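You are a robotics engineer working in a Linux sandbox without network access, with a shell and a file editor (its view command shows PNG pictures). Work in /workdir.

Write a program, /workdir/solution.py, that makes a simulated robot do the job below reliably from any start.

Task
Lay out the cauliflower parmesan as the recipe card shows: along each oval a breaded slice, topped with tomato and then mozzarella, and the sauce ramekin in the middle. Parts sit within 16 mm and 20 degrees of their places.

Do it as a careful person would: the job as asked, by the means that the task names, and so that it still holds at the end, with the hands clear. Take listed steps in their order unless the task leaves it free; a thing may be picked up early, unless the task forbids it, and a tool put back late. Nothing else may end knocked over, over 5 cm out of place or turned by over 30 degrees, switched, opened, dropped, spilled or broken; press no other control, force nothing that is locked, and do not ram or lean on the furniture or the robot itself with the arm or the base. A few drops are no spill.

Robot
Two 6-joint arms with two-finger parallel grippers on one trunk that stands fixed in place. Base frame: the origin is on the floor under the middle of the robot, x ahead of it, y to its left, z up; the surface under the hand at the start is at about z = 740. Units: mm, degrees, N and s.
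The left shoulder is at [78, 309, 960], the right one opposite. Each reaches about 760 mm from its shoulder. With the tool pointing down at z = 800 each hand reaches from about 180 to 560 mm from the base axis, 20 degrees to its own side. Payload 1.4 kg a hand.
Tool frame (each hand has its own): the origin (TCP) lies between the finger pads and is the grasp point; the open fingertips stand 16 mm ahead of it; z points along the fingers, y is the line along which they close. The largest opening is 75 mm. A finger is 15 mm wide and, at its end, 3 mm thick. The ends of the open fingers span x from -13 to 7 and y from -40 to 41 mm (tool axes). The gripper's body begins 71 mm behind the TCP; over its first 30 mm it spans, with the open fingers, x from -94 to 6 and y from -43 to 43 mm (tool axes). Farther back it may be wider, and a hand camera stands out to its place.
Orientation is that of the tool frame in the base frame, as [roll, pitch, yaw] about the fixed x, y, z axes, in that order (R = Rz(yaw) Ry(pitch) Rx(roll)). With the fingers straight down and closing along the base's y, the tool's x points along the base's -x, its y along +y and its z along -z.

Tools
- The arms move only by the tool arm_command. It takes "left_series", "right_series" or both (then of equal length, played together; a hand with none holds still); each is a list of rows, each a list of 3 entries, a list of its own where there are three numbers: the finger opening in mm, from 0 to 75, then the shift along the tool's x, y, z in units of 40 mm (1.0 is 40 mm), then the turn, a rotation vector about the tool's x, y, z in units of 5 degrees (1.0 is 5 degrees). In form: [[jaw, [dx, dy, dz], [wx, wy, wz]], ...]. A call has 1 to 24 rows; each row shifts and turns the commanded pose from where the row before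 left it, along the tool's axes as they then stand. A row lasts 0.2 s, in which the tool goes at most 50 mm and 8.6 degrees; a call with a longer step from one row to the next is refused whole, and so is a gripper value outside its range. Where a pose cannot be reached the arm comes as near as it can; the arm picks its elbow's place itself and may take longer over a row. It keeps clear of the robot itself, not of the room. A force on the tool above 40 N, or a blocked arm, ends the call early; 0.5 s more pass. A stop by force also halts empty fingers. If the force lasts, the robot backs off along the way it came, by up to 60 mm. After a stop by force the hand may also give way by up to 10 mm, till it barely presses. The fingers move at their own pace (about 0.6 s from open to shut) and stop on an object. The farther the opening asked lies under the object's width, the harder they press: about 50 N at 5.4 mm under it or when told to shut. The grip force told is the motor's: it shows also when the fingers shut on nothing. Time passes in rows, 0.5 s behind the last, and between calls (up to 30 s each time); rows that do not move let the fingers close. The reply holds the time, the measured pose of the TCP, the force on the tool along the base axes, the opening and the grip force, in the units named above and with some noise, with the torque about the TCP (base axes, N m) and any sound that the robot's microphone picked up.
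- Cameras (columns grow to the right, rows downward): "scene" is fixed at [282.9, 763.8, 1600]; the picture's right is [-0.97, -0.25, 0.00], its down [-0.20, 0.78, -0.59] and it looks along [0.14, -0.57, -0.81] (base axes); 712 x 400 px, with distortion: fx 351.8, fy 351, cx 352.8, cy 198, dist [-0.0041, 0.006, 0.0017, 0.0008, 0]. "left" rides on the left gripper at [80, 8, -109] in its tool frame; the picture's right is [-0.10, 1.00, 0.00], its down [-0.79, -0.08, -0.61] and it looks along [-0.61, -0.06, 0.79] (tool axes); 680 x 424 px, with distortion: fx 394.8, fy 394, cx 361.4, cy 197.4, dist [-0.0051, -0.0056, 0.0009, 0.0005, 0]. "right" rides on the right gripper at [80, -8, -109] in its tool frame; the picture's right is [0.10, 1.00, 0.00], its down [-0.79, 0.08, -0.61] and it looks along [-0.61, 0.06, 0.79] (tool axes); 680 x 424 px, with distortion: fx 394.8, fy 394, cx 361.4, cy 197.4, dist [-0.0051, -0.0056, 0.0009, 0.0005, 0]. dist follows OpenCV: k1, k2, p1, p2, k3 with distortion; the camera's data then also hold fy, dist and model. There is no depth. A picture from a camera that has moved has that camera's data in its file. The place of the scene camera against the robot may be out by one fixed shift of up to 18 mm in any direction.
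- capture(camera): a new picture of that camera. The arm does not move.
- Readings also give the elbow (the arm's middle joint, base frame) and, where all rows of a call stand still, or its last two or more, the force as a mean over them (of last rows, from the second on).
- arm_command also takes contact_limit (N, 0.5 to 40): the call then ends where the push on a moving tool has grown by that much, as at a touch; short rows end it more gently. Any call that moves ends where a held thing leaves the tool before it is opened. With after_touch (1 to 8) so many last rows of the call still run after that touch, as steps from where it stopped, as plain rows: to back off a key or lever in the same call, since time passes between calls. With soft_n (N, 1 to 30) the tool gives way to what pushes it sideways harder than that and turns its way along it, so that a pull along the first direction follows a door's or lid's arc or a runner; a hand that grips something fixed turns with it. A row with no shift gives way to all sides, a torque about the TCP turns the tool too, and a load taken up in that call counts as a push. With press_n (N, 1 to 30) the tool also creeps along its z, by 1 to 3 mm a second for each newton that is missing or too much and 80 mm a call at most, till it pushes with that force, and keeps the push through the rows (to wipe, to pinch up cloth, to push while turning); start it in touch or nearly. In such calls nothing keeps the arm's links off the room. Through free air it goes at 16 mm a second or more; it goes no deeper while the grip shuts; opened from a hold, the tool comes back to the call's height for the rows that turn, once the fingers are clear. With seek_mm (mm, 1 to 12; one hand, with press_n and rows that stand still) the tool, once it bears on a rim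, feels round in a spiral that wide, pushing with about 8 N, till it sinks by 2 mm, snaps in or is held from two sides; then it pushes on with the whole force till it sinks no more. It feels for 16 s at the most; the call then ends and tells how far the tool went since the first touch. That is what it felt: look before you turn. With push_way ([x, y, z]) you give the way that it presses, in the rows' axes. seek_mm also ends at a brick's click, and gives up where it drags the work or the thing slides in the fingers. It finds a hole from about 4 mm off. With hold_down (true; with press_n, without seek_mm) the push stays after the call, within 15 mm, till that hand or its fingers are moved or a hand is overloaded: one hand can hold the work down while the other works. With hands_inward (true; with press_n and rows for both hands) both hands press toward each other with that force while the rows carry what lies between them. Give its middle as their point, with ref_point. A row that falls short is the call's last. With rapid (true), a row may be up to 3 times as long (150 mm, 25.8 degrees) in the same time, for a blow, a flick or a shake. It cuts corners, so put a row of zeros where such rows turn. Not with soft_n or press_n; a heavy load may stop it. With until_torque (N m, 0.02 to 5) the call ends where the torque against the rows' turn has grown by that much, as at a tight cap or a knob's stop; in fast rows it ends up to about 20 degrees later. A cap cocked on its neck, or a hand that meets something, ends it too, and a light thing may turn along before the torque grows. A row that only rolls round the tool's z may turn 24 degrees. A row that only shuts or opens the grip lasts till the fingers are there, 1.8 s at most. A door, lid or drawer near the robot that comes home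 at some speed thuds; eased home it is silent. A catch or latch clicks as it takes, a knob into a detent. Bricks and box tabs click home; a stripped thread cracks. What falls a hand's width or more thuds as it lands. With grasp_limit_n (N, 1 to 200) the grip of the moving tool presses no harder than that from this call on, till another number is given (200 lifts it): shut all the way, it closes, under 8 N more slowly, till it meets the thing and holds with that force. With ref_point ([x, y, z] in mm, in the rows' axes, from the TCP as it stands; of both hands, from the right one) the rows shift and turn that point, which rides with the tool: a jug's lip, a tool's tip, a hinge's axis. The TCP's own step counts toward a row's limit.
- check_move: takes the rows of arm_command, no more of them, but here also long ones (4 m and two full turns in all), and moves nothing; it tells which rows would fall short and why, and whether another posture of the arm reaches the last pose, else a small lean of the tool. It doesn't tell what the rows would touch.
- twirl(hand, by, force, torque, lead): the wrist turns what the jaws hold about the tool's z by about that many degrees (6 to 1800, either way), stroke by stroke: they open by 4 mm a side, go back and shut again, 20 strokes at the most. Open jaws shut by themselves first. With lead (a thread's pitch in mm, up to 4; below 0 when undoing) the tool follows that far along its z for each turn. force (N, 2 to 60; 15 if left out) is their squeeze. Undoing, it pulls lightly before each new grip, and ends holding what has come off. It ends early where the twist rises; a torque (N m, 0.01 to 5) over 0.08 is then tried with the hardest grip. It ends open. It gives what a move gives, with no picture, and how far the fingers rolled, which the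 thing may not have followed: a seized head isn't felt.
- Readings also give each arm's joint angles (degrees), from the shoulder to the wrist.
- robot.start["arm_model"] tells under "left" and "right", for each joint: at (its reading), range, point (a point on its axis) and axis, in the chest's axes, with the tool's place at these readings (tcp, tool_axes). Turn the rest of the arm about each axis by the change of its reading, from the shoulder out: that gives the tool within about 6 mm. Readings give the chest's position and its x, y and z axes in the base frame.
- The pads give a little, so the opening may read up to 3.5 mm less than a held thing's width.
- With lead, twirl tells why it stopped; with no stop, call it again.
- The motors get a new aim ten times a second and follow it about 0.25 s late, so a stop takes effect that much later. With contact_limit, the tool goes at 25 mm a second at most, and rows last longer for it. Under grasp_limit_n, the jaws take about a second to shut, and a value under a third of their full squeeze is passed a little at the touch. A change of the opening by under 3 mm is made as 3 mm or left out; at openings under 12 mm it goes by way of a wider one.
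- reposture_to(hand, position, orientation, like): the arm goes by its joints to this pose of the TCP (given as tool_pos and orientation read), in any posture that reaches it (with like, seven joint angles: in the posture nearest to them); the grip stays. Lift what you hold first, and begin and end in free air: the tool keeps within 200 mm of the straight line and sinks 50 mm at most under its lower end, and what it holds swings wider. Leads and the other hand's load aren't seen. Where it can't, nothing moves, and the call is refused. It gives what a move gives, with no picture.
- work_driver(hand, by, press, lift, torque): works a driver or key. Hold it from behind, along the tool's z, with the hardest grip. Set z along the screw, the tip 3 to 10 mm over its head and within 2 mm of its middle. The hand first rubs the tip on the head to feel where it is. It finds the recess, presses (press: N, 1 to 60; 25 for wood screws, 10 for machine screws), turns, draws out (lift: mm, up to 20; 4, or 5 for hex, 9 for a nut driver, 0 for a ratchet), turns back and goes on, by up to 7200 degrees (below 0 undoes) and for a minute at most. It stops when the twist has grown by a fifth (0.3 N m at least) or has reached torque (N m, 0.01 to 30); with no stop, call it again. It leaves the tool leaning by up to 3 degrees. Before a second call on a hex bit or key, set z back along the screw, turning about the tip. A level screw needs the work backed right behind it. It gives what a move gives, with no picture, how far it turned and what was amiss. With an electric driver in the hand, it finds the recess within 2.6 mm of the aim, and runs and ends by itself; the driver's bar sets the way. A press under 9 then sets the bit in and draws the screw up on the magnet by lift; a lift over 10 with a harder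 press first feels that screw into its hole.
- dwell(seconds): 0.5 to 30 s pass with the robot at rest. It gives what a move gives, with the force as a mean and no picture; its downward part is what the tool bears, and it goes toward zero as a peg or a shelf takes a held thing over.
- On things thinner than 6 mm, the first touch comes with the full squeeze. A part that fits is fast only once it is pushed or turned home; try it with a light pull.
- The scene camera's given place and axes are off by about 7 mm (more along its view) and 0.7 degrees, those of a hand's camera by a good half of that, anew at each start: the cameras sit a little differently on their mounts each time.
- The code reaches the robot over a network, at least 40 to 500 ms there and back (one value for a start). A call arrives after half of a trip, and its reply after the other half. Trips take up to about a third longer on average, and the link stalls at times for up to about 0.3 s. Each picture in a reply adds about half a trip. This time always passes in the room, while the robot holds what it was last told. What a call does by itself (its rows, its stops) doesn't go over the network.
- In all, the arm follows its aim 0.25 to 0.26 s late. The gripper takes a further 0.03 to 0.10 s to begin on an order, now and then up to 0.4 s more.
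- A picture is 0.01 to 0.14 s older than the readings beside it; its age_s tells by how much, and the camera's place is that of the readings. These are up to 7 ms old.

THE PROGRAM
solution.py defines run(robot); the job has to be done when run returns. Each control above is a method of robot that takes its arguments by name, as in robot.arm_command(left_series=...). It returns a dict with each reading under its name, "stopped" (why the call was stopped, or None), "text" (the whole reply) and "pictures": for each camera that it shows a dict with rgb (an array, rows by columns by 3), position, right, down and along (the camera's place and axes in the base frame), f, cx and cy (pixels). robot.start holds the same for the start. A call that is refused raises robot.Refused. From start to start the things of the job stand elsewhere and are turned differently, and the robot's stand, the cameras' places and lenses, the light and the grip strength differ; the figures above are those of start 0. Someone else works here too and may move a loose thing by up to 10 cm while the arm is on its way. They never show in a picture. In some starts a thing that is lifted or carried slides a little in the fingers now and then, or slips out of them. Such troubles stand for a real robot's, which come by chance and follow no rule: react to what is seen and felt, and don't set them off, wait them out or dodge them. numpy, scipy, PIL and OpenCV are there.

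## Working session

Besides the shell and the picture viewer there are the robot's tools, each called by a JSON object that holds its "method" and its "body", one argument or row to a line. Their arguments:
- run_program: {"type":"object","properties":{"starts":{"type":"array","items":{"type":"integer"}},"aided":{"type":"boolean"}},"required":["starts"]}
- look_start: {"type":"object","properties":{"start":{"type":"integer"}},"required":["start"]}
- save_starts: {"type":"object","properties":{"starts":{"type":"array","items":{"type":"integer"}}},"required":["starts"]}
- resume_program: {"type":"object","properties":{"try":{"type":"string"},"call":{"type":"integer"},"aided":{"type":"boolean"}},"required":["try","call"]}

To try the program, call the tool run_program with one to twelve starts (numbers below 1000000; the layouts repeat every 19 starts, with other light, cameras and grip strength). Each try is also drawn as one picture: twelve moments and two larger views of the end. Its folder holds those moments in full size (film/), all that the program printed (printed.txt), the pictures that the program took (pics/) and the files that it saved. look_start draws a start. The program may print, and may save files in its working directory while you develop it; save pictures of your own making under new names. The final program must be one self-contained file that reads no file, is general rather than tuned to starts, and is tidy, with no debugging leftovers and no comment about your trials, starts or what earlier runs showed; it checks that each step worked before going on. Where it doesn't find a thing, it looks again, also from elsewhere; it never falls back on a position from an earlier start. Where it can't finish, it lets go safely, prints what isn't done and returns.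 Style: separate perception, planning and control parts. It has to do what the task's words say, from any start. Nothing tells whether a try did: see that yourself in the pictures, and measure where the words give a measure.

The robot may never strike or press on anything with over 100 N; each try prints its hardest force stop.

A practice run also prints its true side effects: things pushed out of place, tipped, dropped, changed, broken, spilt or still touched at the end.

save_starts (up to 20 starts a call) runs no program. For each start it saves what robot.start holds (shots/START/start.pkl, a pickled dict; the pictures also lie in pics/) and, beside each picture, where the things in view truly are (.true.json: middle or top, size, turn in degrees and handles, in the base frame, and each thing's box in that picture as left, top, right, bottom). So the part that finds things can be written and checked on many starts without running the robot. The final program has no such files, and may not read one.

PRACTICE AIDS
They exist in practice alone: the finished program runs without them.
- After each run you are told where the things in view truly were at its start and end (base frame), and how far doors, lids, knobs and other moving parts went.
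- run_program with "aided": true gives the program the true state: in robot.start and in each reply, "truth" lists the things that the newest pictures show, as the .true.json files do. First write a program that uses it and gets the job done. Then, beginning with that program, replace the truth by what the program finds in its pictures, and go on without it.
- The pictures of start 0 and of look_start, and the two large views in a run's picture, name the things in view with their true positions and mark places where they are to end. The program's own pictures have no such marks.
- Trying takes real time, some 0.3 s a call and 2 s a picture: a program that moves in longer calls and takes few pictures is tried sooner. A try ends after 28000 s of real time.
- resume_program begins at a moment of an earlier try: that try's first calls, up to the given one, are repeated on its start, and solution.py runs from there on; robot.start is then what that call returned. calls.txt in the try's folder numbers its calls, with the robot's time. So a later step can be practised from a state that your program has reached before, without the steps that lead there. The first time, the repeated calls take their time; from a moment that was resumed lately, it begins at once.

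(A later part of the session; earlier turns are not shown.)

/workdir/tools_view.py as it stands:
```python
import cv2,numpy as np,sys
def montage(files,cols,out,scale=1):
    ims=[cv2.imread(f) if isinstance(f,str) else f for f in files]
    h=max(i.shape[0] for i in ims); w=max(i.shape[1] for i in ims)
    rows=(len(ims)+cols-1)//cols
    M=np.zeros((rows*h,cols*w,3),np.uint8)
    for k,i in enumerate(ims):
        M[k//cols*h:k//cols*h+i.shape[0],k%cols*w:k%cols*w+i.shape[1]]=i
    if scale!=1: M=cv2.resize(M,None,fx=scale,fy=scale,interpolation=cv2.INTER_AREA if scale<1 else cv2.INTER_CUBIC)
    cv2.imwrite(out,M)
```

```bash
cd /workdir; ls runs/003_start0 runs/003_start0/pics; cut -c1-900 runs/003_start0/printed.txt | grep -v -E '^(right_|chest|left_(ft|elbow))' | head -90; cut -c1-200 runs/003_start0/calls.txt | head -8
```

```text
runs/003_start0:
calls.txt
film
film.png
pics
printed.txt
solution.py

runs/003_start0/pics:
000_left.json
000_left.png
000_right.json
000_right.png
000_scene.json
000_scene.png
024_left.json
024_left.png
028_left.json
028_left.png
start ['scene', 'right', 'left'] 0.0 None [283.1, 428.3, 1002.0] [-179.4, -0.9, -179.3] [0.3, 0.6, 0.4] 75.1
['Refused', '__class__', '__delattr__', '__dict__', '__dir__', '__doc__', '__eq__', '__firstlineno__', '__format__', '__ge__', '__getattr__', '__getattribute__', '__getstate__', '__gt__', '__hash__', '__init__', '__init_subclass__', '__le__', '__lt__', '__module__', '__ne__', '__new__', '__reduce__', '__reduce_ex__', '__repr__', '__setattr__', '__sizeof__', '__static_attributes__', '__str__', '__subclasshook__', '__weakref__', '_answer', '_n', 'start']
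zero [] 0.8 None [283.1, 428.3, 1002.0] [-179.4, -0.9, -179.3] [0.2, -0.3, 0.0] 75.1
0.23600387573242188
zero [] 1.6 None [283.1, 428.3, 1002.0] [-179.4, -0.9, -179.3] [-0.1, 0.2, -0.9] 75.1
0.21929430961608887
zero [] 2.4 None [283.1, 428.3, 1002.0] [-179.4, -0.9, -179.3] [-1.0, 0.3, -0.2] 75.1
0.2254481315612793
time_s: 2.4
left_tool_pos: [283.1, 428.3, 1002.0]
left_orientation: [-179.4, -0.9, -179.3]
left_force: [-1.0, 0.3, -0.2]
left_mean force: [-0.04, 0.35, -0.15]
left_grip_width: 75.1
left_finger_force: 0.0
left_joint angles: [-25.8, 6.4, 0.0, 93.0, 81.7, 89.9, -25.2]
left joints allow a turn about the tool's z of: [90.0, -150.0]
dict_keys(['stopped', 'text', 'time_s', 'left_tool_pos', 'left_orientation', 'left_force', 'left_mean force', 'left_ft_torque', 'left_grip_width', 'left_finger_force', 'left_joint angles', 'left_elbow', 'right_tool_pos', 'right_orientation', 'right_force', 'right_mean force', 'right_ft_torque', 'right_grip_width', 'right_finger_force', 'right_joint angles', 'right_elbow', "left joints allow a turn about the tool's z of", 'chest position', 'chest axes', 'truth', 'pictures'])
down100 [] 3.9 None [277.1, 425.5, 910.3] [-179.1, -1.5, -179.4] [0.2, -0.8, 1.0] 75.1
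zero [] 4.7 None [280.8, 427.5, 909.4] [-179.6, -0.6, -179.4] [0.4, 0.2, 0.1] 75.1
up100 [] 6.3 None [288.4, 430.3, 990.8] [-179.4, -1.0, -179.4] [1.0, 0.6, -2.0] 75.1
zero [] 7.1 None [284.4, 428.4, 991.9] [-178.9, -1.9, -179.4] [-0.2, 0.6, -1.4] 75.1
down2 [] 7.9 None [284.5, 428.7, 991.9] [-179.0, -1.9, -179.4] [0.6, -0.2, -1.0] 75.1
down2 [] 8.7 None [284.9, 429.1, 991.9] [-179.0, -1.8, -179.4] [0.6, 0.4, -1.2] 75.1
down2 [] 9.5 None [285.1, 429.4, 991.8] [-179.0, -1.7, -179.3] [2.5, -0.3, 1.2] 75.1
down2 [] 10.3 None [285.4, 429.1, 991.7] [-179.1, -1.7, -179.4] [2.2, 1.4, 1.8] 75.1
down2 [] 11.1 None [284.0, 428.9, 990.5] [-178.9, -2.0, -179.4] [2.7, 0.8, 0.8] 75.1
y2 [] 11.8 None [283.7, 429.2, 990.4] [-178.9, -2.0, -179.3] [1.3, 0.4, 1.2] 75.1
y2 [] 12.6 None [283.4, 429.2, 990.3] [-178.9, -2.0, -179.2] [1.9, -0.1, 1.4] 75.1
y2 [] 13.4 None [282.4, 430.9, 990.3] [-178.9, -2.0, -179.1] [2.0, 0.0, 1.2] 75.1
y2 [] 14.2 None [281.8, 432.3, 990.4] [-178.9, -2.0, -179.0] [1.4, -0.4, -0.5] 75.1
y2 [] 15.0 None [281.2, 433.9, 990.4] [-178.9, -2.0, -179.0] [1.0, -0.9, 0.7] 75.1
fwd120 [] 16.2 None [405.7, 444.4, 988.4] [179.7, 1.4, 179.8] [-3.4, -1.3, -2.1] 75.1
dwell [] 17.8 None [401.0, 442.1, 989.4] [-179.9, 0.3, -179.7] [-2.2, -0.2, 0.4] 75.1
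time_s: 17.8
left_tool_pos: [401.0, 442.1, 989.4]
left_orientation: [-179.9, 0.3, -179.7]
left_force: [-2.2, -0.2, 0.4]
left_mean force: [-2.46, -0.54, -1.23]
left_grip_width: 75.1
left_finger_force: 0.0
left_joint angles: [-20.4, 32.4, 0.0, 60.6, 86.8, 89.8, -20.1]
{'stopped': None, 'text': 'left hand would fall short: row 1, 2, 3, 4, 5, 6, 7, 8 (row 1: joint 4 at its end (1 is at the shoulder); short by 41.0 mm and 0.0 degrees; no clear posture reaches the last pose from here)', 'left hand would fall short': 'row 1, 2, 3, 4, 5, 6, 7, 8 (row 1: joint 4 at its end (1 is at the shoulder); short by 41.0 mm and 0.0 degrees; no clear posture reaches the last pose from here)', 'truth': [{'name': 'lined baking sheet', 'centre': [495.0, 171.0, 747.0], 'size': [304.0, 224.0, 14.0], 'yaw': -19.0, 'tilt': 0, 'foot_top_z': [740.0, 754.0]}, {'name': 'breaded cauliflower slice', 'centre': [416.0, 562.0, 753.0], 'size': [92.0, 58.0, 18.0], 'yaw': -83.0, 'tilt': 0, 'foot_top_z': [744.0, 762.0]}, {'name': 'tomato slice', 'centre': [404.0, -169.0, 749.0], 'size': [52.0, 52.0, 11.0], 'yaw': -94.0, 'tilt': 0, 'foot_top_z': [744.0, 755.0]}, {'name': 'vegan mozzarella s
cap ['left'] None None None None None None
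taken 0.5125725269317627
repost [] 19.1 None [389.5, 298.0, 893.7] [-179.4, -4.0, 177.7] [4.1, -0.4, 0.4] 75.1
time_s: 19.1
left_tool_pos: [389.5, 298.0, 893.7]
left_orientation: [-179.4, -4.0, 177.7]
left_force: [4.1, -0.4, 0.4]
left_grip_width: 75.1
left_finger_force: 0.1
left_joint angles: [0.4, 28.5, 0.0, 89.5, 66.1, 89.5, -2.0]
zero [] 19.9 None [396.6, 296.9, 893.9] [-179.5, -2.0, 178.9] [3.3, -0.4, 0.3] 75.1
shut [] 21.1 None [396.6, 296.9, 893.9] [-179.5, -2.1, 178.9] [3.7, 0.1, -0.3] 0.0
time_s: 21.1
left_tool_pos: [396.6, 296.9, 893.9]
left_orientation: [-179.5, -2.1, 178.9]
left_force: [3.7, 0.1, -0.3]
left_mean force: [2.31, -0.18, -0.12]
left_grip_width: 0.0
left_finger_force: 37.8
left_joint angles: [0.4, 28.1, 0.0, 89.5, 64.5, 89.5, -0.8]
left joints allow a turn about the tool's z of: [120.0, -120.0]
cap ['left'] None None None None None None
[{'name': 'lined baking sheet', 'centre': [495.0, 171.0, 747.0], 'size': [304.0, 224.0, 14.0], 'yaw': -19.0, 'tilt': 0, 'foot_top_z': [740.0, 754.0]}, {'name': 'breaded cauliflower slice', 'centre': [416.0, 562.0, 753.0], 'size': [92.0, 58.0, 18.0], 'yaw': -83.0, 'tilt': 0, 'foot_top_z': [744.0, 762.0]}, {'name': 'tomato slice', 'centre': [404.0, -169.0, 749.0], 'size': [52.0, 52.0, 11.0], 'yaw': -94.0, 'tilt': 0, 'foot_top_z': [744.0, 755.0]}, {'name': 'vegan mozzarella slice', 'centre': [409.0, -96.0, 749.0], 'size': [41.0, 41.0, 11.0], 'yaw': -94.0, 'tilt': 0, 'foot_top_z': [744.0, 755.0]}, {'name': 'breaded cauliflower slice', 'centre': [423.0, 444.0, 753.0], 'size': [92.0, 58.0, 18.0], 'yaw': 90.0, 'tilt': 0, 'foot_top_z': [744.0, 762.0]}, {'name': 'tomato slice', 'centre': [509.0, -102.0, 749.0], 'size': [52.0, 52.0, 11.0], 'yaw': -44.0, 'tilt': 0, 'foot_top_z': [744.0, 755.0]}, {'
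1 0.8 s arm_command
2 1.6 s arm_command
3 2.4 s arm_command
4 3.9 s arm_command
5 4.7 s arm_command
6 6.3 s arm_command
7 7.1 s arm_command
8 7.9 s arm_command
```

View /workdir/runs/003_start0/film.png

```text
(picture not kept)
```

```bash
cd /workdir; cat > kin2.py <<'E'
import numpy as np, pickle
from scipy.spatial.transform import Rotation as Rot
def Rx(a): c,s=np.cos(np.radians(a)),np.sin(np.radians(a)); return np.array([[1,0,0],[0,c,-s],[0,s,c]])
def Ry(a): c,s=np.cos(np.radians(a)),np.sin(np.radians(a)); return np.array([[c,0,s],[0,1,0],[-s,0,c]])
def Rz(a): c,s=np.cos(np.radians(a)),np.sin(np.radians(a)); return np.array([[c,-s,0],[s,c,0],[0,0,1]])
DOWN=np.diag([-1.,1,-1])
LO=np.array([-148,-88,2,-88,-88,-118.]); HI=np.array([148,118,175,88,88,118.])
def fk(a,side):
    R=Rz(a[0]); p=np.array([60,300.*side,960])+R@[20,0,0]
    R=R@Ry(a[1]); p=p+R@[0,0,264]
    R=R@Ry(a[2]-90); p=p+R@[245,0,60]
    R=R@Ry(a[3]-90); p=p+R@[0,0,-74]
    R=R@Rx(a[4])@Rz(a[5])@DOWN
    return p+R@[44,0,166.3],R
def ik(p,R,side):
    W=p-R@[44,0,166.3]-[60,300.*side,960]
    a1=np.degrees(np.arctan2(W[1],W[0]))
    M=Rz(-a1)@R@DOWN
    a5=np.degrees(np.arcsin(-M[1,2])); pit=np.degrees(np.arctan2(M[0,2],M[2,2])); a6=np.degrees(np.arctan2(M[1,0],M[1,1]))
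    r=np.hypot(W[0],W[1])-20+74*np.sin(np.radians(pit)); h=W[2]+74*np.cos(np.radians(pit))
    L1,L2=264,np.hypot(245,60); d=np.hypot(r,h)
    c=(d*d-L1*L1-L2*L2)/(2*L1*L2)
    if abs(c)>1: return None
    e=np.arccos(c)
    a2=np.degrees(np.arctan2(r,h)-np.arctan2(L2*np.sin(e),L1+L2*np.cos(e)))
    a3=np.degrees(e)+np.degrees(np.arctan2(60,245))
    return np.array([a1,a2,a3,pit+180-a2-a3,a5,a6])
def canon(q,side):
    return np.array([-side*q[0],q[1],q[3],q[4],side*(q[5]-90),side*q[6]])
def pose(yaw,tilt,roll=0):
    return Rz(yaw)@Ry(-tilt)@Rx(roll)@DOWN
def rpy(R): return Rot.from_matrix(R).as_euler('xyz',degrees=True).tolist()
def rows_to(p0,R0,p1,R1,jaw):
    return [jaw,(R0.T@(p1-p0)/40).tolist(),(np.degrees(Rot.from_matrix(R0.T@R1).as_rotvec())/5).tolist()]
E
python3 -c "
from kin2 import *
np.set_printoptions(precision=2,suppress=True,linewidth=150)
for st in (0,5):
  d=pickle.load(open(f'shots/{st}/start.pkl','rb'))
  for h,s in (('left',1),('right',-1)):
    a=canon(d[h+'_joint angles'],s); p,R=fk(a,s); print(a,p,d[h+'_tool_pos'],ik(p,R,s),rpy(R))
# reach table: max radius vs yaw & tilt at z=757 and z=830, keeping elbow>=35
for z in (757,830,900):
  print('z',z)
  for yaw in (0,30,60,90,110):
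    o=[]
    for t in (-15,0,10,20,25,30,35):
      best=0
      for r in range(200,760,2):
        a=ik(np.array([60+r,300,z]),pose(yaw,t),1)
        if a is not None and a[2]>=30 and (a<HI-2).all() and (a>LO+2).all(): best=r
      o.append(best)
    print(yaw,o)
"
cat > solution.py <<E
$(cat kin2.py)
def run(robot):
    log=[]
    for hand,side in (('left',1),('right',-1)):
      for p0 in (np.array([430,300*side,860.]),):
        R0=pose(0,5)
        r=robot.reposture_to(hand=hand,position=p0.tolist(),orientation=rpy(R0))
        c=ik(p0,R0,side)
        def go(c1,n=1,rest=4):
            nonlocal c
            rows=[];pa,Ra=fk(c,side)
            for k in range(1,n+1):
                pb,Rb=fk(c+(c1-c)*k/n,side); rows.append(rows_to(pa,Ra,pb,Rb,75)); pa,Ra=pb,Rb
            rows+=[[75,[0,0,0],[0,0,0]]]*rest
            r=robot.arm_command(**{hand+'_series':rows}); c=c1.copy()
            a=canon(r[hand+'_joint angles'],side)
            log.append((hand,c.copy(),a,r[hand+'_tool_pos'],r[hand+'_orientation'],r[hand+'_force'],r.get(hand+'_mean force'),r['time_s']))
        c0=c.copy()
        go(c0)
        for sgn in (np.ones(6),np.array([1,1,-1,-1,1,-1])):
          for d in [1,2,3,4,5,4.5,4,3.5,3,2.5,2,1.5,1,0.5,0,-1,-3,-5,-4.5,-4,-3.5,-3,-2.5,-2,-1.5,-1,-.5,0]:
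            go(c0+d*sgn)
        go(c0+6,2,0)
        for k in range(5): go(c0+6,1,0)
        go(c0-4,3,0)
        for k in range(5): go(c0-4,1,0)
        r=robot.reposture_to(hand=hand,position=[300,450*side,950],orientation=rpy(R0))
    pickle.dump(log,open('log.pkl','wb'))
E
```

```text
[ 25.8   6.4  93.   81.7  -0.1 -25.2] [ 282.92  428.25 1002.01] [283.1, 428.3, 1002.0] [ 25.8   6.4  93.   81.7  -0.1 -25.2] [-179.44111944260834, -0.9527224580911222, -179.4036867562125]
[ 15.3  12.   89.8  77.7   0.6 -14.6] [ 332.96 -212.02  986.32] [333.3, -212.3, 986.5] [ 15.3  12.   89.8  77.7   0.6 -14.6] [179.29334431586994, 0.3326172202512965, -179.29943315932675]
[ 30.9   7.3 103.8  70.7   0.6 -30.3] [269.26 453.14 950.89] [269.0, 453.2, 950.7] [ 30.9   7.3 103.8  70.7   0.6 -30.3] [-179.6095638874274, -1.8567429990697977, -179.4157525082213]
[-35.8   5.1  91.7  83.1   0.5  34.8] [ 255.53 -470.19 1012.95] [255.7, -469.8, 1013.1] [-35.8   5.1  91.7  83.1   0.5  34.8] [179.64649304641196, 0.36747012583723226, 178.99930270804614]
z 757
0 [426, 484, 526, 570, 590, 612, 632]
30 [436, 490, 528, 564, 582, 600, 618]
60 [470, 506, 528, 548, 558, 568, 578]
90 [520, 526, 528, 528, 526, 524, 520]
110 [556, 542, 528, 514, 504, 0, 0]
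z 830
0 [404, 474, 516, 558, 580, 602, 624]
30 [418, 480, 516, 554, 572, 590, 610]
60 [458, 494, 516, 538, 548, 558, 568]
90 [512, 516, 518, 516, 514, 512, 510]
110 [548, 532, 518, 498, 484, 0, 0]
z 900
0 [356, 448, 494, 538, 560, 582, 606]
30 [372, 454, 494, 532, 552, 572, 590]
60 [420, 470, 494, 516, 526, 538, 548]
90 [488, 490, 490, 488, 484, 480, 474]
110 [530, 506, 482, 452, 434, 0, 0]
```

{"method": "run_program", "body": {
  "starts": [0,1]
}}

```text
start 0: the program crashed; ended at 92 s after 59 calls; force stops 0; side effects: none; picture: runs/004_start0/film.png
truly, at the start (base frame, mm): lined baking sheet middle [495.0, 171.0, 747.0], turned -19.0 degrees; breaded cauliflower slice middle [416.0, 562.0, 753.0], turned -83.0 degrees; tomato slice middle [404.0, -169.0, 749.0], turned -94.0 degrees; vegan mozzarella slice middle [409.0, -96.0, 749.0], turned -94.0 degrees; breaded cauliflower slice middle [423.0, 444.0, 753.0], turned 90.0 degrees; tomato slice middle [509.0, -102.0, 749.0], turned -44.0 degrees; vegan mozzarella slice middle [399.0, -241.0, 749.0], turned -94.0 degrees; breaded cauliflower slice middle [516.0, 568.0, 753.0], turned 97.0 degrees; tomato slice middle [499.0, -248.0, 749.0], turned 6.0 degrees; vegan mozzarella slice middle [504.0, -175.0, 749.0], turned -94.0 degrees; breaded cauliflower slice middle [523.0, 450.0, 753.0], turned -90.0 degrees; tomato slice middle [604.0, -181.0, 749.0], turned 56.0 degrees; vegan mozzarella slice middle [599.0, -254.0, 749.0], turned -94.0 degrees; sauce ramekin middle [628.0, 455.0, 762.0], turned -87.0 degrees; topping tray middle [504.0, -175.0, 747.0], turned -94.0 degrees; cauliflower tray middle [525.0, 509.0, 747.0], turned -87.0 degrees
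truly, at the end (base frame, mm): lined baking sheet middle [495.0, 171.0, 747.0], turned -19.0 degrees; breaded cauliflower slice middle [416.0, 562.0, 753.0], turned -83.0 degrees; tomato slice middle [404.0, -169.0, 749.0], turned -94.0 degrees; vegan mozzarella slice middle [409.0, -96.0, 749.0], turned -94.0 degrees; breaded cauliflower slice middle [423.0, 444.0, 753.0], turned 90.0 degrees; tomato slice middle [509.0, -102.0, 749.0], turned -44.0 degrees; vegan mozzarella slice middle [399.0, -241.0, 749.0], turned -94.0 degrees; breaded cauliflower slice middle [516.0, 568.0, 753.0], turned 97.0 degrees; tomato slice middle [499.0, -248.0, 749.0], turned 6.0 degrees; vegan mozzarella slice middle [504.0, -175.0, 749.0], turned -94.0 degrees; breaded cauliflower slice middle [523.0, 450.0, 753.0], turned -90.0 degrees; tomato slice middle [604.0, -181.0, 749.0], turned 56.0 degrees; vegan mozzarella slice middle [599.0, -254.0, 749.0], turned -94.0 degrees; sauce ramekin middle [628.0, 455.0, 762.0], turned -87.0 degrees; cauliflower tray middle [525.0, 509.0, 747.0], turned -87.0 degrees; topping tray middle [504.0, -175.0, 747.0], turned -94.0 degrees
Traceback (most recent call last):
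  File "solution.py", line 56, in run
    go(c0+6,2,0)
    ~~^^^^^^^^^^
  File "solution.py", line 48, in go
    r=robot.arm_command(**{hand+'_series':rows}); c=c1.copy()
Refused: row 1 steps farther than a row can; nothing moved

start 1: the program crashed; ended at 92 s after 59 calls; force stops 0; side effects: none; picture: runs/004_start1/film.png
truly, at the start (base frame, mm): lined baking sheet middle [330.0, 150.0, 747.0], turned -6.0 degrees; breaded cauliflower slice middle [288.0, 478.0, 753.0], turned -86.0 degrees; tomato slice middle [247.0, -163.0, 749.0], turned -88.0 degrees; vegan mozzarella slice middle [245.0, -90.0, 749.0], turned -88.0 degrees; breaded cauliflower slice middle [288.0, 360.0, 753.0], turned 87.0 degrees; tomato slice middle [345.0, -87.0, 749.0], turned -38.0 degrees; vegan mozzarella slice middle [250.0, -236.0, 749.0], turned -88.0 degrees; breaded cauliflower slice middle [388.0, 477.0, 753.0], turned 94.0 degrees; tomato slice middle [350.0, -233.0, 749.0], turned 12.0 degrees; vegan mozzarella slice middle [347.0, -160.0, 749.0], turned -88.0 degrees; breaded cauliflower slice middle [387.0, 359.0, 753.0], turned -93.0 degrees; tomato slice middle [447.0, -157.0, 749.0], turned 62.0 degrees; vegan mozzarella slice middle [449.0, -230.0, 749.0], turned -88.0 degrees; sauce ramekin middle [493.0, 358.0, 762.0], turned -90.0 degrees; topping tray middle [347.0, -160.0, 747.0], turned -88.0 degrees; cauliflower tray middle [393.0, 418.0, 747.0], turned -90.0 degrees
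truly, at the end (base frame, mm): lined baking sheet middle [330.0, 150.0, 747.0], turned -6.0 degrees; breaded cauliflower slice middle [288.0, 478.0, 753.0], turned -86.0 degrees; tomato slice middle [247.0, -163.0, 749.0], turned -88.0 degrees; vegan mozzarella slice middle [245.0, -90.0, 749.0], turned -88.0 degrees; breaded cauliflower slice middle [288.0, 360.0, 753.0], turned 87.0 degrees; tomato slice middle [345.0, -87.0, 749.0], turned -38.0 degrees; vegan mozzarella slice middle [250.0, -236.0, 749.0], turned -88.0 degrees; breaded cauliflower slice middle [388.0, 477.0, 753.0], turned 94.0 degrees; tomato slice middle [350.0, -233.0, 749.0], turned 12.0 degrees; vegan mozzarella slice middle [347.0, -160.0, 749.0], turned -88.0 degrees; breaded cauliflower slice middle [387.0, 359.0, 753.0], turned -93.0 degrees; tomato slice middle [447.0, -157.0, 749.0], turned 62.0 degrees; vegan mozzarella slice middle [449.0, -230.0, 749.0], turned -88.0 degrees; sauce ramekin middle [493.0, 358.0, 762.0], turned -90.0 degrees; cauliflower tray middle [393.0, 418.0, 747.0], turned -90.0 degrees; topping tray middle [347.0, -160.0, 747.0], turned -88.0 degrees
Traceback (most recent call last):
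  File "solution.py", line 56, in run
    go(c0+6,2,0)
    ~~^^^^^^^^^^
  File "solution.py", line 48, in go
    r=robot.arm_command(**{hand+'_series':rows}); c=c1.copy()
Refused: row 1 steps farther than a row can; nothing moved
```

```bash
cd /workdir; sed -i 's/go(c0+6,2,0)/go(c0+6,4,0)/; s/go(c0-4,3,0)/go(c0-4,6,0)/' solution.py
```

```text
(no output)
```

{"method": "run_program", "body": {
  "starts": [0,1],
  "aided": true
}}

```text
start 0: the program ran to its end; ended at 208 s after 142 calls; force stops 0; side effects: none; picture: runs/005_start0/film.png
truly, at the start (base frame, mm): lined baking sheet middle [495.0, 171.0, 747.0], turned -19.0 degrees; breaded cauliflower slice middle [416.0, 562.0, 753.0], turned -83.0 degrees; tomato slice middle [404.0, -169.0, 749.0], turned -94.0 degrees; vegan mozzarella slice middle [409.0, -96.0, 749.0], turned -94.0 degrees; breaded cauliflower slice middle [423.0, 444.0, 753.0], turned 90.0 degrees; tomato slice middle [509.0, -102.0, 749.0], turned -44.0 degrees; vegan mozzarella slice middle [399.0, -241.0, 749.0], turned -94.0 degrees; breaded cauliflower slice middle [516.0, 568.0, 753.0], turned 97.0 degrees; tomato slice middle [499.0, -248.0, 749.0], turned 6.0 degrees; vegan mozzarella slice middle [504.0, -175.0, 749.0], turned -94.0 degrees; breaded cauliflower slice middle [523.0, 450.0, 753.0], turned -90.0 degrees; tomato slice middle [604.0, -181.0, 749.0], turned 56.0 degrees; vegan mozzarella slice middle [599.0, -254.0, 749.0], turned -94.0 degrees; sauce ramekin middle [628.0, 455.0, 762.0], turned -87.0 degrees; topping tray middle [504.0, -175.0, 747.0], turned -94.0 degrees; cauliflower tray middle [525.0, 509.0, 747.0], turned -87.0 degrees
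truly, at the end (base frame, mm): lined baking sheet middle [495.0, 171.0, 747.0], turned -19.0 degrees; breaded cauliflower slice middle [416.0, 562.0, 753.0], turned -83.0 degrees; tomato slice middle [404.0, -169.0, 749.0], turned -94.0 degrees; vegan mozzarella slice middle [409.0, -96.0, 749.0], turned -94.0 degrees; breaded cauliflower slice middle [423.0, 444.0, 753.0], turned 90.0 degrees; tomato slice middle [509.0, -102.0, 749.0], turned -44.0 degrees; vegan mozzarella slice middle [399.0, -241.0, 749.0], turned -94.0 degrees; breaded cauliflower slice middle [516.0, 568.0, 753.0], turned 97.0 degrees; tomato slice middle [499.0, -248.0, 749.0], turned 6.0 degrees; vegan mozzarella slice middle [504.0, -175.0, 749.0], turned -94.0 degrees; breaded cauliflower slice middle [523.0, 450.0, 753.0], turned -90.0 degrees; tomato slice middle [604.0, -181.0, 749.0], turned 56.0 degrees; vegan mozzarella slice middle [599.0, -254.0, 749.0], turned -94.0 degrees; sauce ramekin middle [628.0, 455.0, 762.0], turned -87.0 degrees; cauliflower tray middle [525.0, 509.0, 747.0], turned -87.0 degrees; unbreaded cauliflower slice middle [621.0, 567.0, 752.0], turned -79.0 degrees

start 1: the program ran to its end; ended at 209 s after 142 calls; force stops 0; side effects: none; picture: runs/005_start1/film.png
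truly, at the start (base frame, mm): lined baking sheet middle [330.0, 150.0, 747.0], turned -6.0 degrees; breaded cauliflower slice middle [288.0, 478.0, 753.0], turned -86.0 degrees; tomato slice middle [247.0, -163.0, 749.0], turned -88.0 degrees; vegan mozzarella slice middle [245.0, -90.0, 749.0], turned -88.0 degrees; breaded cauliflower slice middle [288.0, 360.0, 753.0], turned 87.0 degrees; tomato slice middle [345.0, -87.0, 749.0], turned -38.0 degrees; vegan mozzarella slice middle [250.0, -236.0, 749.0], turned -88.0 degrees; breaded cauliflower slice middle [388.0, 477.0, 753.0], turned 94.0 degrees; tomato slice middle [350.0, -233.0, 749.0], turned 12.0 degrees; vegan mozzarella slice middle [347.0, -160.0, 749.0], turned -88.0 degrees; breaded cauliflower slice middle [387.0, 359.0, 753.0], turned -93.0 degrees; tomato slice middle [447.0, -157.0, 749.0], turned 62.0 degrees; vegan mozzarella slice middle [449.0, -230.0, 749.0], turned -88.0 degrees; sauce ramekin middle [493.0, 358.0, 762.0], turned -90.0 degrees; topping tray middle [347.0, -160.0, 747.0], turned -88.0 degrees; cauliflower tray middle [393.0, 418.0, 747.0], turned -90.0 degrees
truly, at the end (base frame, mm): lined baking sheet middle [330.0, 150.0, 747.0], turned -6.0 degrees; breaded cauliflower slice middle [288.0, 478.0, 753.0], turned -86.0 degrees; tomato slice middle [247.0, -163.0, 749.0], turned -88.0 degrees; vegan mozzarella slice middle [245.0, -90.0, 749.0], turned -88.0 degrees; breaded cauliflower slice middle [288.0, 360.0, 753.0], turned 87.0 degrees; tomato slice middle [345.0, -87.0, 749.0], turned -38.0 degrees; vegan mozzarella slice middle [250.0, -236.0, 749.0], turned -88.0 degrees; breaded cauliflower slice middle [388.0, 477.0, 753.0], turned 94.0 degrees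; tomato slice middle [350.0, -233.0, 749.0], turned 12.0 degrees; vegan mozzarella slice middle [347.0, -160.0, 749.0], turned -88.0 degrees; breaded cauliflower slice middle [387.0, 359.0, 753.0], turned -93.0 degrees; tomato slice middle [447.0, -157.0, 749.0], turned 62.0 degrees; vegan mozzarella slice middle [449.0, -230.0, 749.0], turned -88.0 degrees; sauce ramekin middle [493.0, 358.0, 762.0], turned -90.0 degrees; cauliflower tray middle [393.0, 418.0, 747.0], turned -90.0 degrees; unbreaded cauliflower slice middle [492.0, 470.0, 752.0], turned -82.0 degrees
```

```bash
cd /workdir; python3 -c "
import pickle,numpy as np
np.set_printoptions(precision=1,suppress=True,linewidth=170,formatter={'float':lambda x:'%5.1f'%x})
L=pickle.load(open('runs/005_start0/log.pkl','rb'))
c0=L[0][1];print(c0)
for k,(h,c,a,p,o,f,mf,t) in enumerate(L[:69]):
    if k<30 or k>55: print('%4.1f'%(c-c0)[0],c-a,np.array(f))
for st in (0,1):
  L=pickle.load(open(f'runs/005_start{st}/log.pkl','rb'))
  for o in (0,69):
    print([ (L[o+k][1]-L[o+k][2]) for k in (5,18)], [ (L[o+k][1]-L[o+k][2]) for k in (33,46)])
"
```

```text
[  0.0  30.7  92.4  51.9  -0.0   0.0]
 0.0 [  0.4   0.4   0.3  -1.4   0.4   0.7] [ -0.3  -0.2   0.0]
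 1.0 [  0.4   1.2   0.8  -0.4   0.9   0.7] [ -0.4  -0.3   1.5]
 2.0 [  0.3   1.2   0.9   0.5   1.2   0.8] [  0.0  -0.2   1.8]
 3.0 [  0.3   1.1   0.9   0.9   1.0   0.7] [  0.5  -0.8   1.8]
 4.0 [  0.5   1.3   0.8   1.0   1.1   0.7] [ -0.1  -0.9   1.2]
 5.0 [  0.4   1.2   0.7   0.9   1.1   0.7] [ -0.8   0.2   0.6]
 4.5 [  0.1   0.7   0.3   0.4   0.6   0.3] [ -1.4  -0.2  -0.4]
 4.0 [ -0.3   0.2  -0.2  -0.0   0.2  -0.2] [ -0.7  -0.2  -0.4]
 3.5 [ -0.4  -0.2  -0.7  -0.3  -0.2  -0.6] [  0.2   0.5  -0.5]
 3.0 [ -0.3  -0.7  -1.2  -0.7  -0.7  -0.9] [ -1.2   0.1  -0.3]
 2.5 [ -0.5  -1.2  -0.8  -1.2  -1.0  -0.8] [ -1.2   0.3  -1.3]
 2.0 [ -0.4  -1.7  -0.9  -1.3  -1.0  -0.7] [  0.2   0.0  -0.8]
 1.5 [ -0.4  -2.1  -0.8  -1.3  -1.1  -0.8] [  0.0   0.6  -2.5]
 1.0 [ -0.3  -1.8  -0.8  -1.0  -1.2  -0.7] [ -0.2  -0.3  -0.9]
 0.5 [ -0.3  -2.0  -1.1  -1.2  -1.4  -0.9] [  1.3   1.5  -1.0]
 0.0 [ -0.5  -2.0  -0.7  -1.1  -1.1  -0.7] [  1.3   1.0  -1.1]
-1.0 [ -0.4  -1.8  -1.1  -1.1  -1.2  -0.6] [  0.0   0.8  -0.6]
-3.0 [ -0.1  -1.6  -0.8  -1.3  -1.3  -1.0] [  0.7   0.1  -1.1]
-5.0 [ -0.2  -1.5  -1.1  -1.2  -1.3  -0.8] [  0.3   0.1  -1.6]
-4.5 [  0.0  -1.0  -0.6  -0.7  -0.8  -0.3] [  1.8   0.4   0.4]
-4.0 [  0.4  -0.5  -0.1  -0.2  -0.4   0.1] [ -0.2  -0.4   0.6]
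-3.5 [  0.4   0.0   0.4   0.3   0.1   0.5] [  1.4  -0.6   0.1]
-3.0 [  0.5   0.5   0.9   0.7   0.4   0.8] [  0.9  -0.2   0.9]
-2.5 [  0.4   0.9   0.6   1.2   0.9   0.7] [ -0.1  -1.8   0.4]
-2.0 [  0.5   1.3   0.7   1.2   1.2   0.8] [ -1.5  -0.1   0.4]
-1.5 [  0.4   1.4   0.7   1.3   1.2   0.9] [ -0.9  -0.5   0.4]
-1.0 [  0.4   1.3   0.8   1.2   1.2   0.7] [  0.0  -0.3   1.0]
-0.5 [  0.4   1.5   0.5   1.4   1.1   1.0] [ -0.7  -0.2   0.6]
 0.0 [  0.5   1.2   0.2   1.1   1.1   0.9] [ -0.8  -0.4   0.5]
 1.0 [  0.5   1.4  -0.7   0.1   1.0  -0.1] [ -1.7  -0.2   0.2]
 0.0 [  0.4   1.0  -0.7  -1.5   1.1  -0.8] [ -2.6  -0.4  -0.8]
 6.0 [  0.5   1.5   0.4   1.3   1.3   1.1] [ -0.7  -0.4   1.0]
 6.0 [  0.5   1.5   0.4   1.2   1.2   0.8] [ -0.9  -0.8   0.3]
 6.0 [  0.5   1.5   0.4   1.2   1.2   0.7] [ -0.4  -0.1   0.6]
 6.0 [  0.5   1.5   0.4   1.2   1.2   0.7] [  0.1  -0.3   0.7]
 6.0 [  0.4   1.4   0.4   1.2   1.1   0.7] [ -0.3   0.7   0.6]
 6.0 [  0.4   1.4   0.4   1.2   1.1   0.7] [ -0.2   0.3   0.9]
-4.0 [ -0.4  -1.7  -0.8  -1.4  -1.3  -1.2] [  0.5   0.2  -0.7]
-4.0 [ -0.3  -1.7  -0.8  -1.3  -1.0  -0.9] [  0.1   1.1  -1.7]
-4.0 [ -0.3  -1.7  -0.8  -1.3  -1.0  -0.9] [  0.9   0.8  -1.7]
-4.0 [ -0.3  -1.7  -0.8  -1.3  -1.0  -0.9] [  0.7   0.3  -0.5]
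-4.0 [ -0.3  -1.7  -0.7  -1.3  -1.0  -0.9] [  0.2  -0.4  -1.8]
-4.0 [ -0.3  -1.7  -0.7  -1.3  -1.0  -0.8] [  0.6   0.5  -1.4]
[array([  0.4,   1.2,   0.7,   0.9,   1.1,   0.7]), array([ -0.2,  -1.5,  -1.1,  -1.2,  -1.3,  -0.8])] [array([  0.4,   1.2,  -0.9,  -1.5,   1.1,  -0.7]), array([ -0.2,  -1.9,   0.9,   1.0,  -1.1,   0.6])]
[array([  0.2,   1.2,   0.7,   1.2,   1.0,   0.8]), array([  0.0,  -1.7,  -0.9,  -1.1,  -1.2,  -0.9])] [array([  0.3,   1.1,  -0.8,  -1.5,   1.0,  -0.7]), array([ -0.3,  -1.5,   0.6,   1.1,  -0.9,   1.0])]
[array([  0.6,   1.1,   1.0,   1.0,   1.0,   0.5]), array([ -0.6,  -2.3,  -0.1,  -1.4,  -1.1,  -0.4])] [array([  0.3,   1.4,  -1.1,  -1.1,   1.2,  -0.7]), array([ -0.4,  -2.3,   1.5,   0.7,  -1.0,   0.8])]
[array([  0.4,   1.1,   1.0,   1.0,   0.9,   0.7]), array([ -0.2,  -1.4,  -1.6,  -0.5,  -1.0,  -0.9])] [array([  0.4,   1.4,  -1.3,  -1.2,   0.9,  -0.9]), array([ -0.3,  -1.9,   1.3,   0.8,  -0.9,   0.9])]
```

```bash
cd /workdir; cat > ctl0.py <<'E'
W0=np.array([0.35,1.5,0.9,1.15,1.1,0.8])
class A:
    def __init__(s,robot,hand):
        s.robot=robot; s.hand=hand; s.side=1 if hand=='left' else -1; s.jaw=75
        s.read(robot.start); p,R=fk(s.a,s.side)
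        s.read(robot.reposture_to(hand=hand,position=p.tolist(),orientation=rpy(R))); s.c=ik(p,R,s.side)
    def read(s,r):
        s.r=r; s.a=canon(r[s.hand+'_joint angles'],s.side); s.p=np.array(r[s.hand+'_tool_pos'])
    def send(s,cs,rest=2,**kw):
        rows=[];pa,Ra=fk(s.c,s.side)
        for c in cs:
            pb,Rb=fk(c,s.side); rows.append(rows_to(pa,Ra,pb,Rb,s.jaw)); pa,Ra=pb,Rb
        rows+=[[s.jaw,[0,0,0],[0,0,0]]]*rest
        for i in range(0,len(rows),24):
            s.read(s.robot.arm_command(**{s.hand+'_series':rows[i:i+24]},**kw))
        if len(cs): s.c=np.array(cs[-1])
    def goto(s,a,it=1):
        for k in range(it):
            d=a-s.a
            c=np.where(abs(d)>0.1,a+W0*np.sign(d),s.c)
            n=1
            while True:
                cs=[s.c+(c-s.c)*j/n for j in range(n+1)]; P=[fk(x,s.side) for x in cs]
                if all(np.linalg.norm(P[j][0]-P[j+1][0])<35 and Rot.from_matrix(P[j][1].T@P[j+1][1]).magnitude()<np.radians(7) for j in range(n)): break
                n+=1
            s.send(cs[1:])
E
cat > solution.py <<E
$(cat kin2.py ctl0.py)
def run(robot):
    T=robot.start['truth']; log=[]
    sheet=np.array([t for t in T if 'sheet' in t['name']][0]['centre'])
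    cau=np.mean([t['centre'] for t in T if t['name'].startswith('breaded')],0)
    top=np.mean([t['centre'] for t in T if 'tomato' in t['name']],0)
    rng=np.random.default_rng(1)
    arms={h:A(robot,h) for h in ('left','right')}
    arms['right'].goto(ik(np.array([260,-470,950.]),pose(-40,0),-1))
    for hand,cs in (('left',[sheet]*22+[cau]*6),('right',[top]*16+[sheet]*8)):
        arm=arms[hand]
        for k,c in enumerate(cs):
            for tr in range(3000):
                yaw=rng.uniform(-110,110); tilt=rng.uniform(-10,30); h=rng.uniform(90,190)
                R=pose(yaw,tilt); aim=c+np.r_[rng.uniform(-50,50,2),0]
                d=R@np.array([-0.45,0,0.89]); cam=aim-d*(h+109*np.cos(np.radians(tilt))-80*np.sin(np.radians(tilt)))/-d[2]
                p=cam-R@[80,0,-109]
                a=ik(p,R,arm.side)
                if a is not None and (a<HI-4).all() and (a>LO+4).all() and a[2]>30 and 200<p[0]<560 and cam[0]>170 and abs(a[0])<75: break
            else: continue
            a0=arm.a.copy()
            arm.jaw=75 if k%3 else 0
            arm.goto(a)
            r=robot.capture(camera=hand)
            log.append(dict(hand=hand,a=arm.a.copy(),c=arm.c.copy(),want=a,prev=a0,p=arm.p,pic=r['pictures'][hand],truth=r['truth'],w=arm.r[hand+'_grip_width'],stopped=arm.r['stopped']))
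        arm.jaw=75
        arm.goto(ik(np.array([260,470*arm.side,950.]),pose(40*arm.side,0),arm.side))
    pickle.dump(log,open('log.pkl','wb'))
E
```

```text
(no output)
```

{"method": "run_program", "body": {
  "starts": [1,3,9],
  "aided": true
}}

```text
start 1: the program ran to its end; ended at 182 s after 111 calls; force stops 0; side effects: none; picture: runs/006_start1/film.png
truly, at the start (base frame, mm): lined baking sheet middle [330.0, 150.0, 747.0], turned -6.0 degrees; breaded cauliflower slice middle [288.0, 478.0, 753.0], turned -86.0 degrees; tomato slice middle [247.0, -163.0, 749.0], turned -88.0 degrees; vegan mozzarella slice middle [245.0, -90.0, 749.0], turned -88.0 degrees; breaded cauliflower slice middle [288.0, 360.0, 753.0], turned 87.0 degrees; tomato slice middle [345.0, -87.0, 749.0], turned -38.0 degrees; vegan mozzarella slice middle [250.0, -236.0, 749.0], turned -88.0 degrees; breaded cauliflower slice middle [388.0, 477.0, 753.0], turned 94.0 degrees; tomato slice middle [350.0, -233.0, 749.0], turned 12.0 degrees; vegan mozzarella slice middle [347.0, -160.0, 749.0], turned -88.0 degrees; breaded cauliflower slice middle [387.0, 359.0, 753.0], turned -93.0 degrees; tomato slice middle [447.0, -157.0, 749.0], turned 62.0 degrees; vegan mozzarella slice middle [449.0, -230.0, 749.0], turned -88.0 degrees; sauce ramekin middle [493.0, 358.0, 762.0], turned -90.0 degrees; topping tray middle [347.0, -160.0, 747.0], turned -88.0 degrees; cauliflower tray middle [393.0, 418.0, 747.0], turned -90.0 degrees
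truly, at the end (base frame, mm): lined baking sheet middle [330.0, 150.0, 747.0], turned -6.0 degrees; breaded cauliflower slice middle [288.0, 478.0, 753.0], turned -86.0 degrees; tomato slice middle [247.0, -163.0, 749.0], turned -88.0 degrees; vegan mozzarella slice middle [245.0, -90.0, 749.0], turned -88.0 degrees; breaded cauliflower slice middle [288.0, 360.0, 753.0], turned 87.0 degrees; tomato slice middle [345.0, -87.0, 749.0], turned -38.0 degrees; vegan mozzarella slice middle [250.0, -236.0, 749.0], turned -88.0 degrees; breaded cauliflower slice middle [388.0, 477.0, 753.0], turned 94.0 degrees; tomato slice middle [350.0, -233.0, 749.0], turned 12.0 degrees; vegan mozzarella slice middle [347.0, -160.0, 749.0], turned -88.0 degrees; breaded cauliflower slice middle [387.0, 359.0, 753.0], turned -93.0 degrees; tomato slice middle [447.0, -157.0, 749.0], turned 62.0 degrees; vegan mozzarella slice middle [449.0, -230.0, 749.0], turned -88.0 degrees; sauce ramekin middle [493.0, 358.0, 762.0], turned -90.0 degrees; cauliflower tray middle [393.0, 418.0, 747.0], turned -90.0 degrees; unbreaded cauliflower slice middle [492.0, 470.0, 752.0], turned -82.0 degrees

start 3: the program ran to its end; ended at 185 s after 109 calls; force stops 0; side effects: none; picture: runs/006_start3/film.png
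truly, at the start (base frame, mm): lined baking sheet middle [436.0, 87.0, 747.0], turned -96.0 degrees; breaded cauliflower slice middle [366.0, 479.0, 753.0], turned -93.0 degrees; tomato slice middle [340.0, -264.0, 749.0], turned -89.0 degrees; vegan mozzarella slice middle [339.0, -191.0, 749.0], turned -89.0 degrees; breaded cauliflower slice middle [351.0, 362.0, 753.0], turned 80.0 degrees; tomato slice middle [439.0, -189.0, 749.0], turned -39.0 degrees; vegan mozzarella slice middle [341.0, -337.0, 749.0], turned -89.0 degrees; breaded cauliflower slice middle [466.0, 467.0, 753.0], turned 87.0 degrees; tomato slice middle [441.0, -335.0, 749.0], turned 11.0 degrees; vegan mozzarella slice middle [440.0, -262.0, 749.0], turned -89.0 degrees; breaded cauliflower slice middle [450.0, 350.0, 753.0], turned -100.0 degrees; tomato slice middle [540.0, -260.0, 749.0], turned 61.0 degrees; vegan mozzarella slice middle [541.0, -333.0, 749.0], turned -89.0 degrees; sauce ramekin middle [554.0, 335.0, 762.0], turned -97.0 degrees; cauliflower tray middle [463.0, 407.0, 747.0], turned -97.0 degrees; topping tray middle [440.0, -262.0, 747.0], turned -89.0 degrees
truly, at the end (base frame, mm): lined baking sheet middle [436.0, 87.0, 747.0], turned -96.0 degrees; breaded cauliflower slice middle [366.0, 479.0, 753.0], turned -93.0 degrees; tomato slice middle [340.0, -264.0, 749.0], turned -89.0 degrees; vegan mozzarella slice middle [339.0, -191.0, 749.0], turned -89.0 degrees; breaded cauliflower slice middle [351.0, 362.0, 753.0], turned 80.0 degrees; tomato slice middle [439.0, -189.0, 749.0], turned -39.0 degrees; vegan mozzarella slice middle [341.0, -337.0, 749.0], turned -89.0 degrees; breaded cauliflower slice middle [466.0, 467.0, 753.0], turned 87.0 degrees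; tomato slice middle [441.0, -335.0, 749.0], turned 11.0 degrees; vegan mozzarella slice middle [440.0, -262.0, 749.0], turned -89.0 degrees; breaded cauliflower slice middle [450.0, 350.0, 753.0], turned -100.0 degrees; tomato slice middle [540.0, -260.0, 749.0], turned 61.0 degrees; vegan mozzarella slice middle [541.0, -333.0, 749.0], turned -89.0 degrees; sauce ramekin middle [554.0, 335.0, 762.0], turned -97.0 degrees; cauliflower tray middle [463.0, 407.0, 747.0], turned -97.0 degrees; topping tray middle [440.0, -262.0, 747.0], turned -89.0 degrees

start 9: the program ran to its end; ended at 208 s after 111 calls; force stops 0; side effects: none; picture: runs/006_start9/film.png
truly, at the start (base frame, mm): lined baking sheet middle [453.0, 140.0, 747.0], turned -7.0 degrees; breaded cauliflower slice middle [346.0, 533.0, 753.0], turned -92.0 degrees; tomato slice middle [337.0, -153.0, 749.0], turned -89.0 degrees; vegan mozzarella slice middle [336.0, -80.0, 749.0], turned -89.0 degrees; breaded cauliflower slice middle [333.0, 416.0, 753.0], turned 81.0 degrees; tomato slice middle [436.0, -78.0, 749.0], turned -39.0 degrees; vegan mozzarella slice middle [338.0, -226.0, 749.0], turned -89.0 degrees; breaded cauliflower slice middle [445.0, 522.0, 753.0], turned 88.0 degrees; tomato slice middle [438.0, -224.0, 749.0], turned 11.0 degrees; vegan mozzarella slice middle [437.0, -151.0, 749.0], turned -89.0 degrees; breaded cauliflower slice middle [432.0, 405.0, 753.0], turned -99.0 degrees; tomato slice middle [537.0, -149.0, 749.0], turned 61.0 degrees; vegan mozzarella slice middle [538.0, -222.0, 749.0], turned -89.0 degrees; sauce ramekin middle [536.0, 392.0, 762.0], turned -96.0 degrees; topping tray middle [437.0, -151.0, 747.0], turned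 -89.0 degrees; cauliflower tray middle [443.0, 463.0, 747.0], turned -96.0 degrees
truly, at the end (base frame, mm): lined baking sheet middle [453.0, 140.0, 747.0], turned -7.0 degrees; breaded cauliflower slice middle [346.0, 533.0, 753.0], turned -92.0 degrees; breaded cauliflower slice middle [333.0, 416.0, 753.0], turned 81.0 degrees; tomato slice middle [436.0, -78.0, 749.0], turned -39.0 degrees; vegan mozzarella slice middle [338.0, -226.0, 749.0], turned -89.0 degrees; breaded cauliflower slice middle [445.0, 522.0, 753.0], turned 88.0 degrees; tomato slice middle [438.0, -224.0, 749.0], turned 11.0 degrees; vegan mozzarella slice middle [437.0, -151.0, 749.0], turned -89.0 degrees; breaded cauliflower slice middle [432.0, 405.0, 753.0], turned -99.0 degrees; tomato slice middle [537.0, -149.0, 749.0], turned 61.0 degrees; vegan mozzarella slice middle [538.0, -222.0, 749.0], turned -89.0 degrees; sauce ramekin middle [536.0, 392.0, 762.0], turned -96.0 degrees; cauliflower tray middle [443.0, 463.0, 747.0], turned -96.0 degrees; unbreaded cauliflower slice middle [548.0, 503.0, 752.0], turned -88.0 degrees; topping tray middle [437.0, -151.0, 747.0], turned -89.0 degrees
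```

```bash
cd /workdir; python3 -c "
import pickle,numpy as np
from tools_view import *
L=pickle.load(open('runs/006_start3/log.pkl','rb'))
print(len(L)); np.set_printoptions(precision=1,suppress=True,linewidth=170)
print('joint err rms',np.sqrt(np.mean([(l['a']-l['want'])**2 for l in L],0)), np.max([abs(l['a']-l['want']) for l in L],0))
montage([L[i]['pic']['rgb'][...,::-1] for i in (0,1,2,3,4,5,23,30,33)],3,'tmp/m1.png',0.9)
"
```

```text
52
joint err rms [0.2 0.3 0.4 0.3 0.2 0.2] [0.5 0.7 1.8 0.9 0.5 0.3]
```

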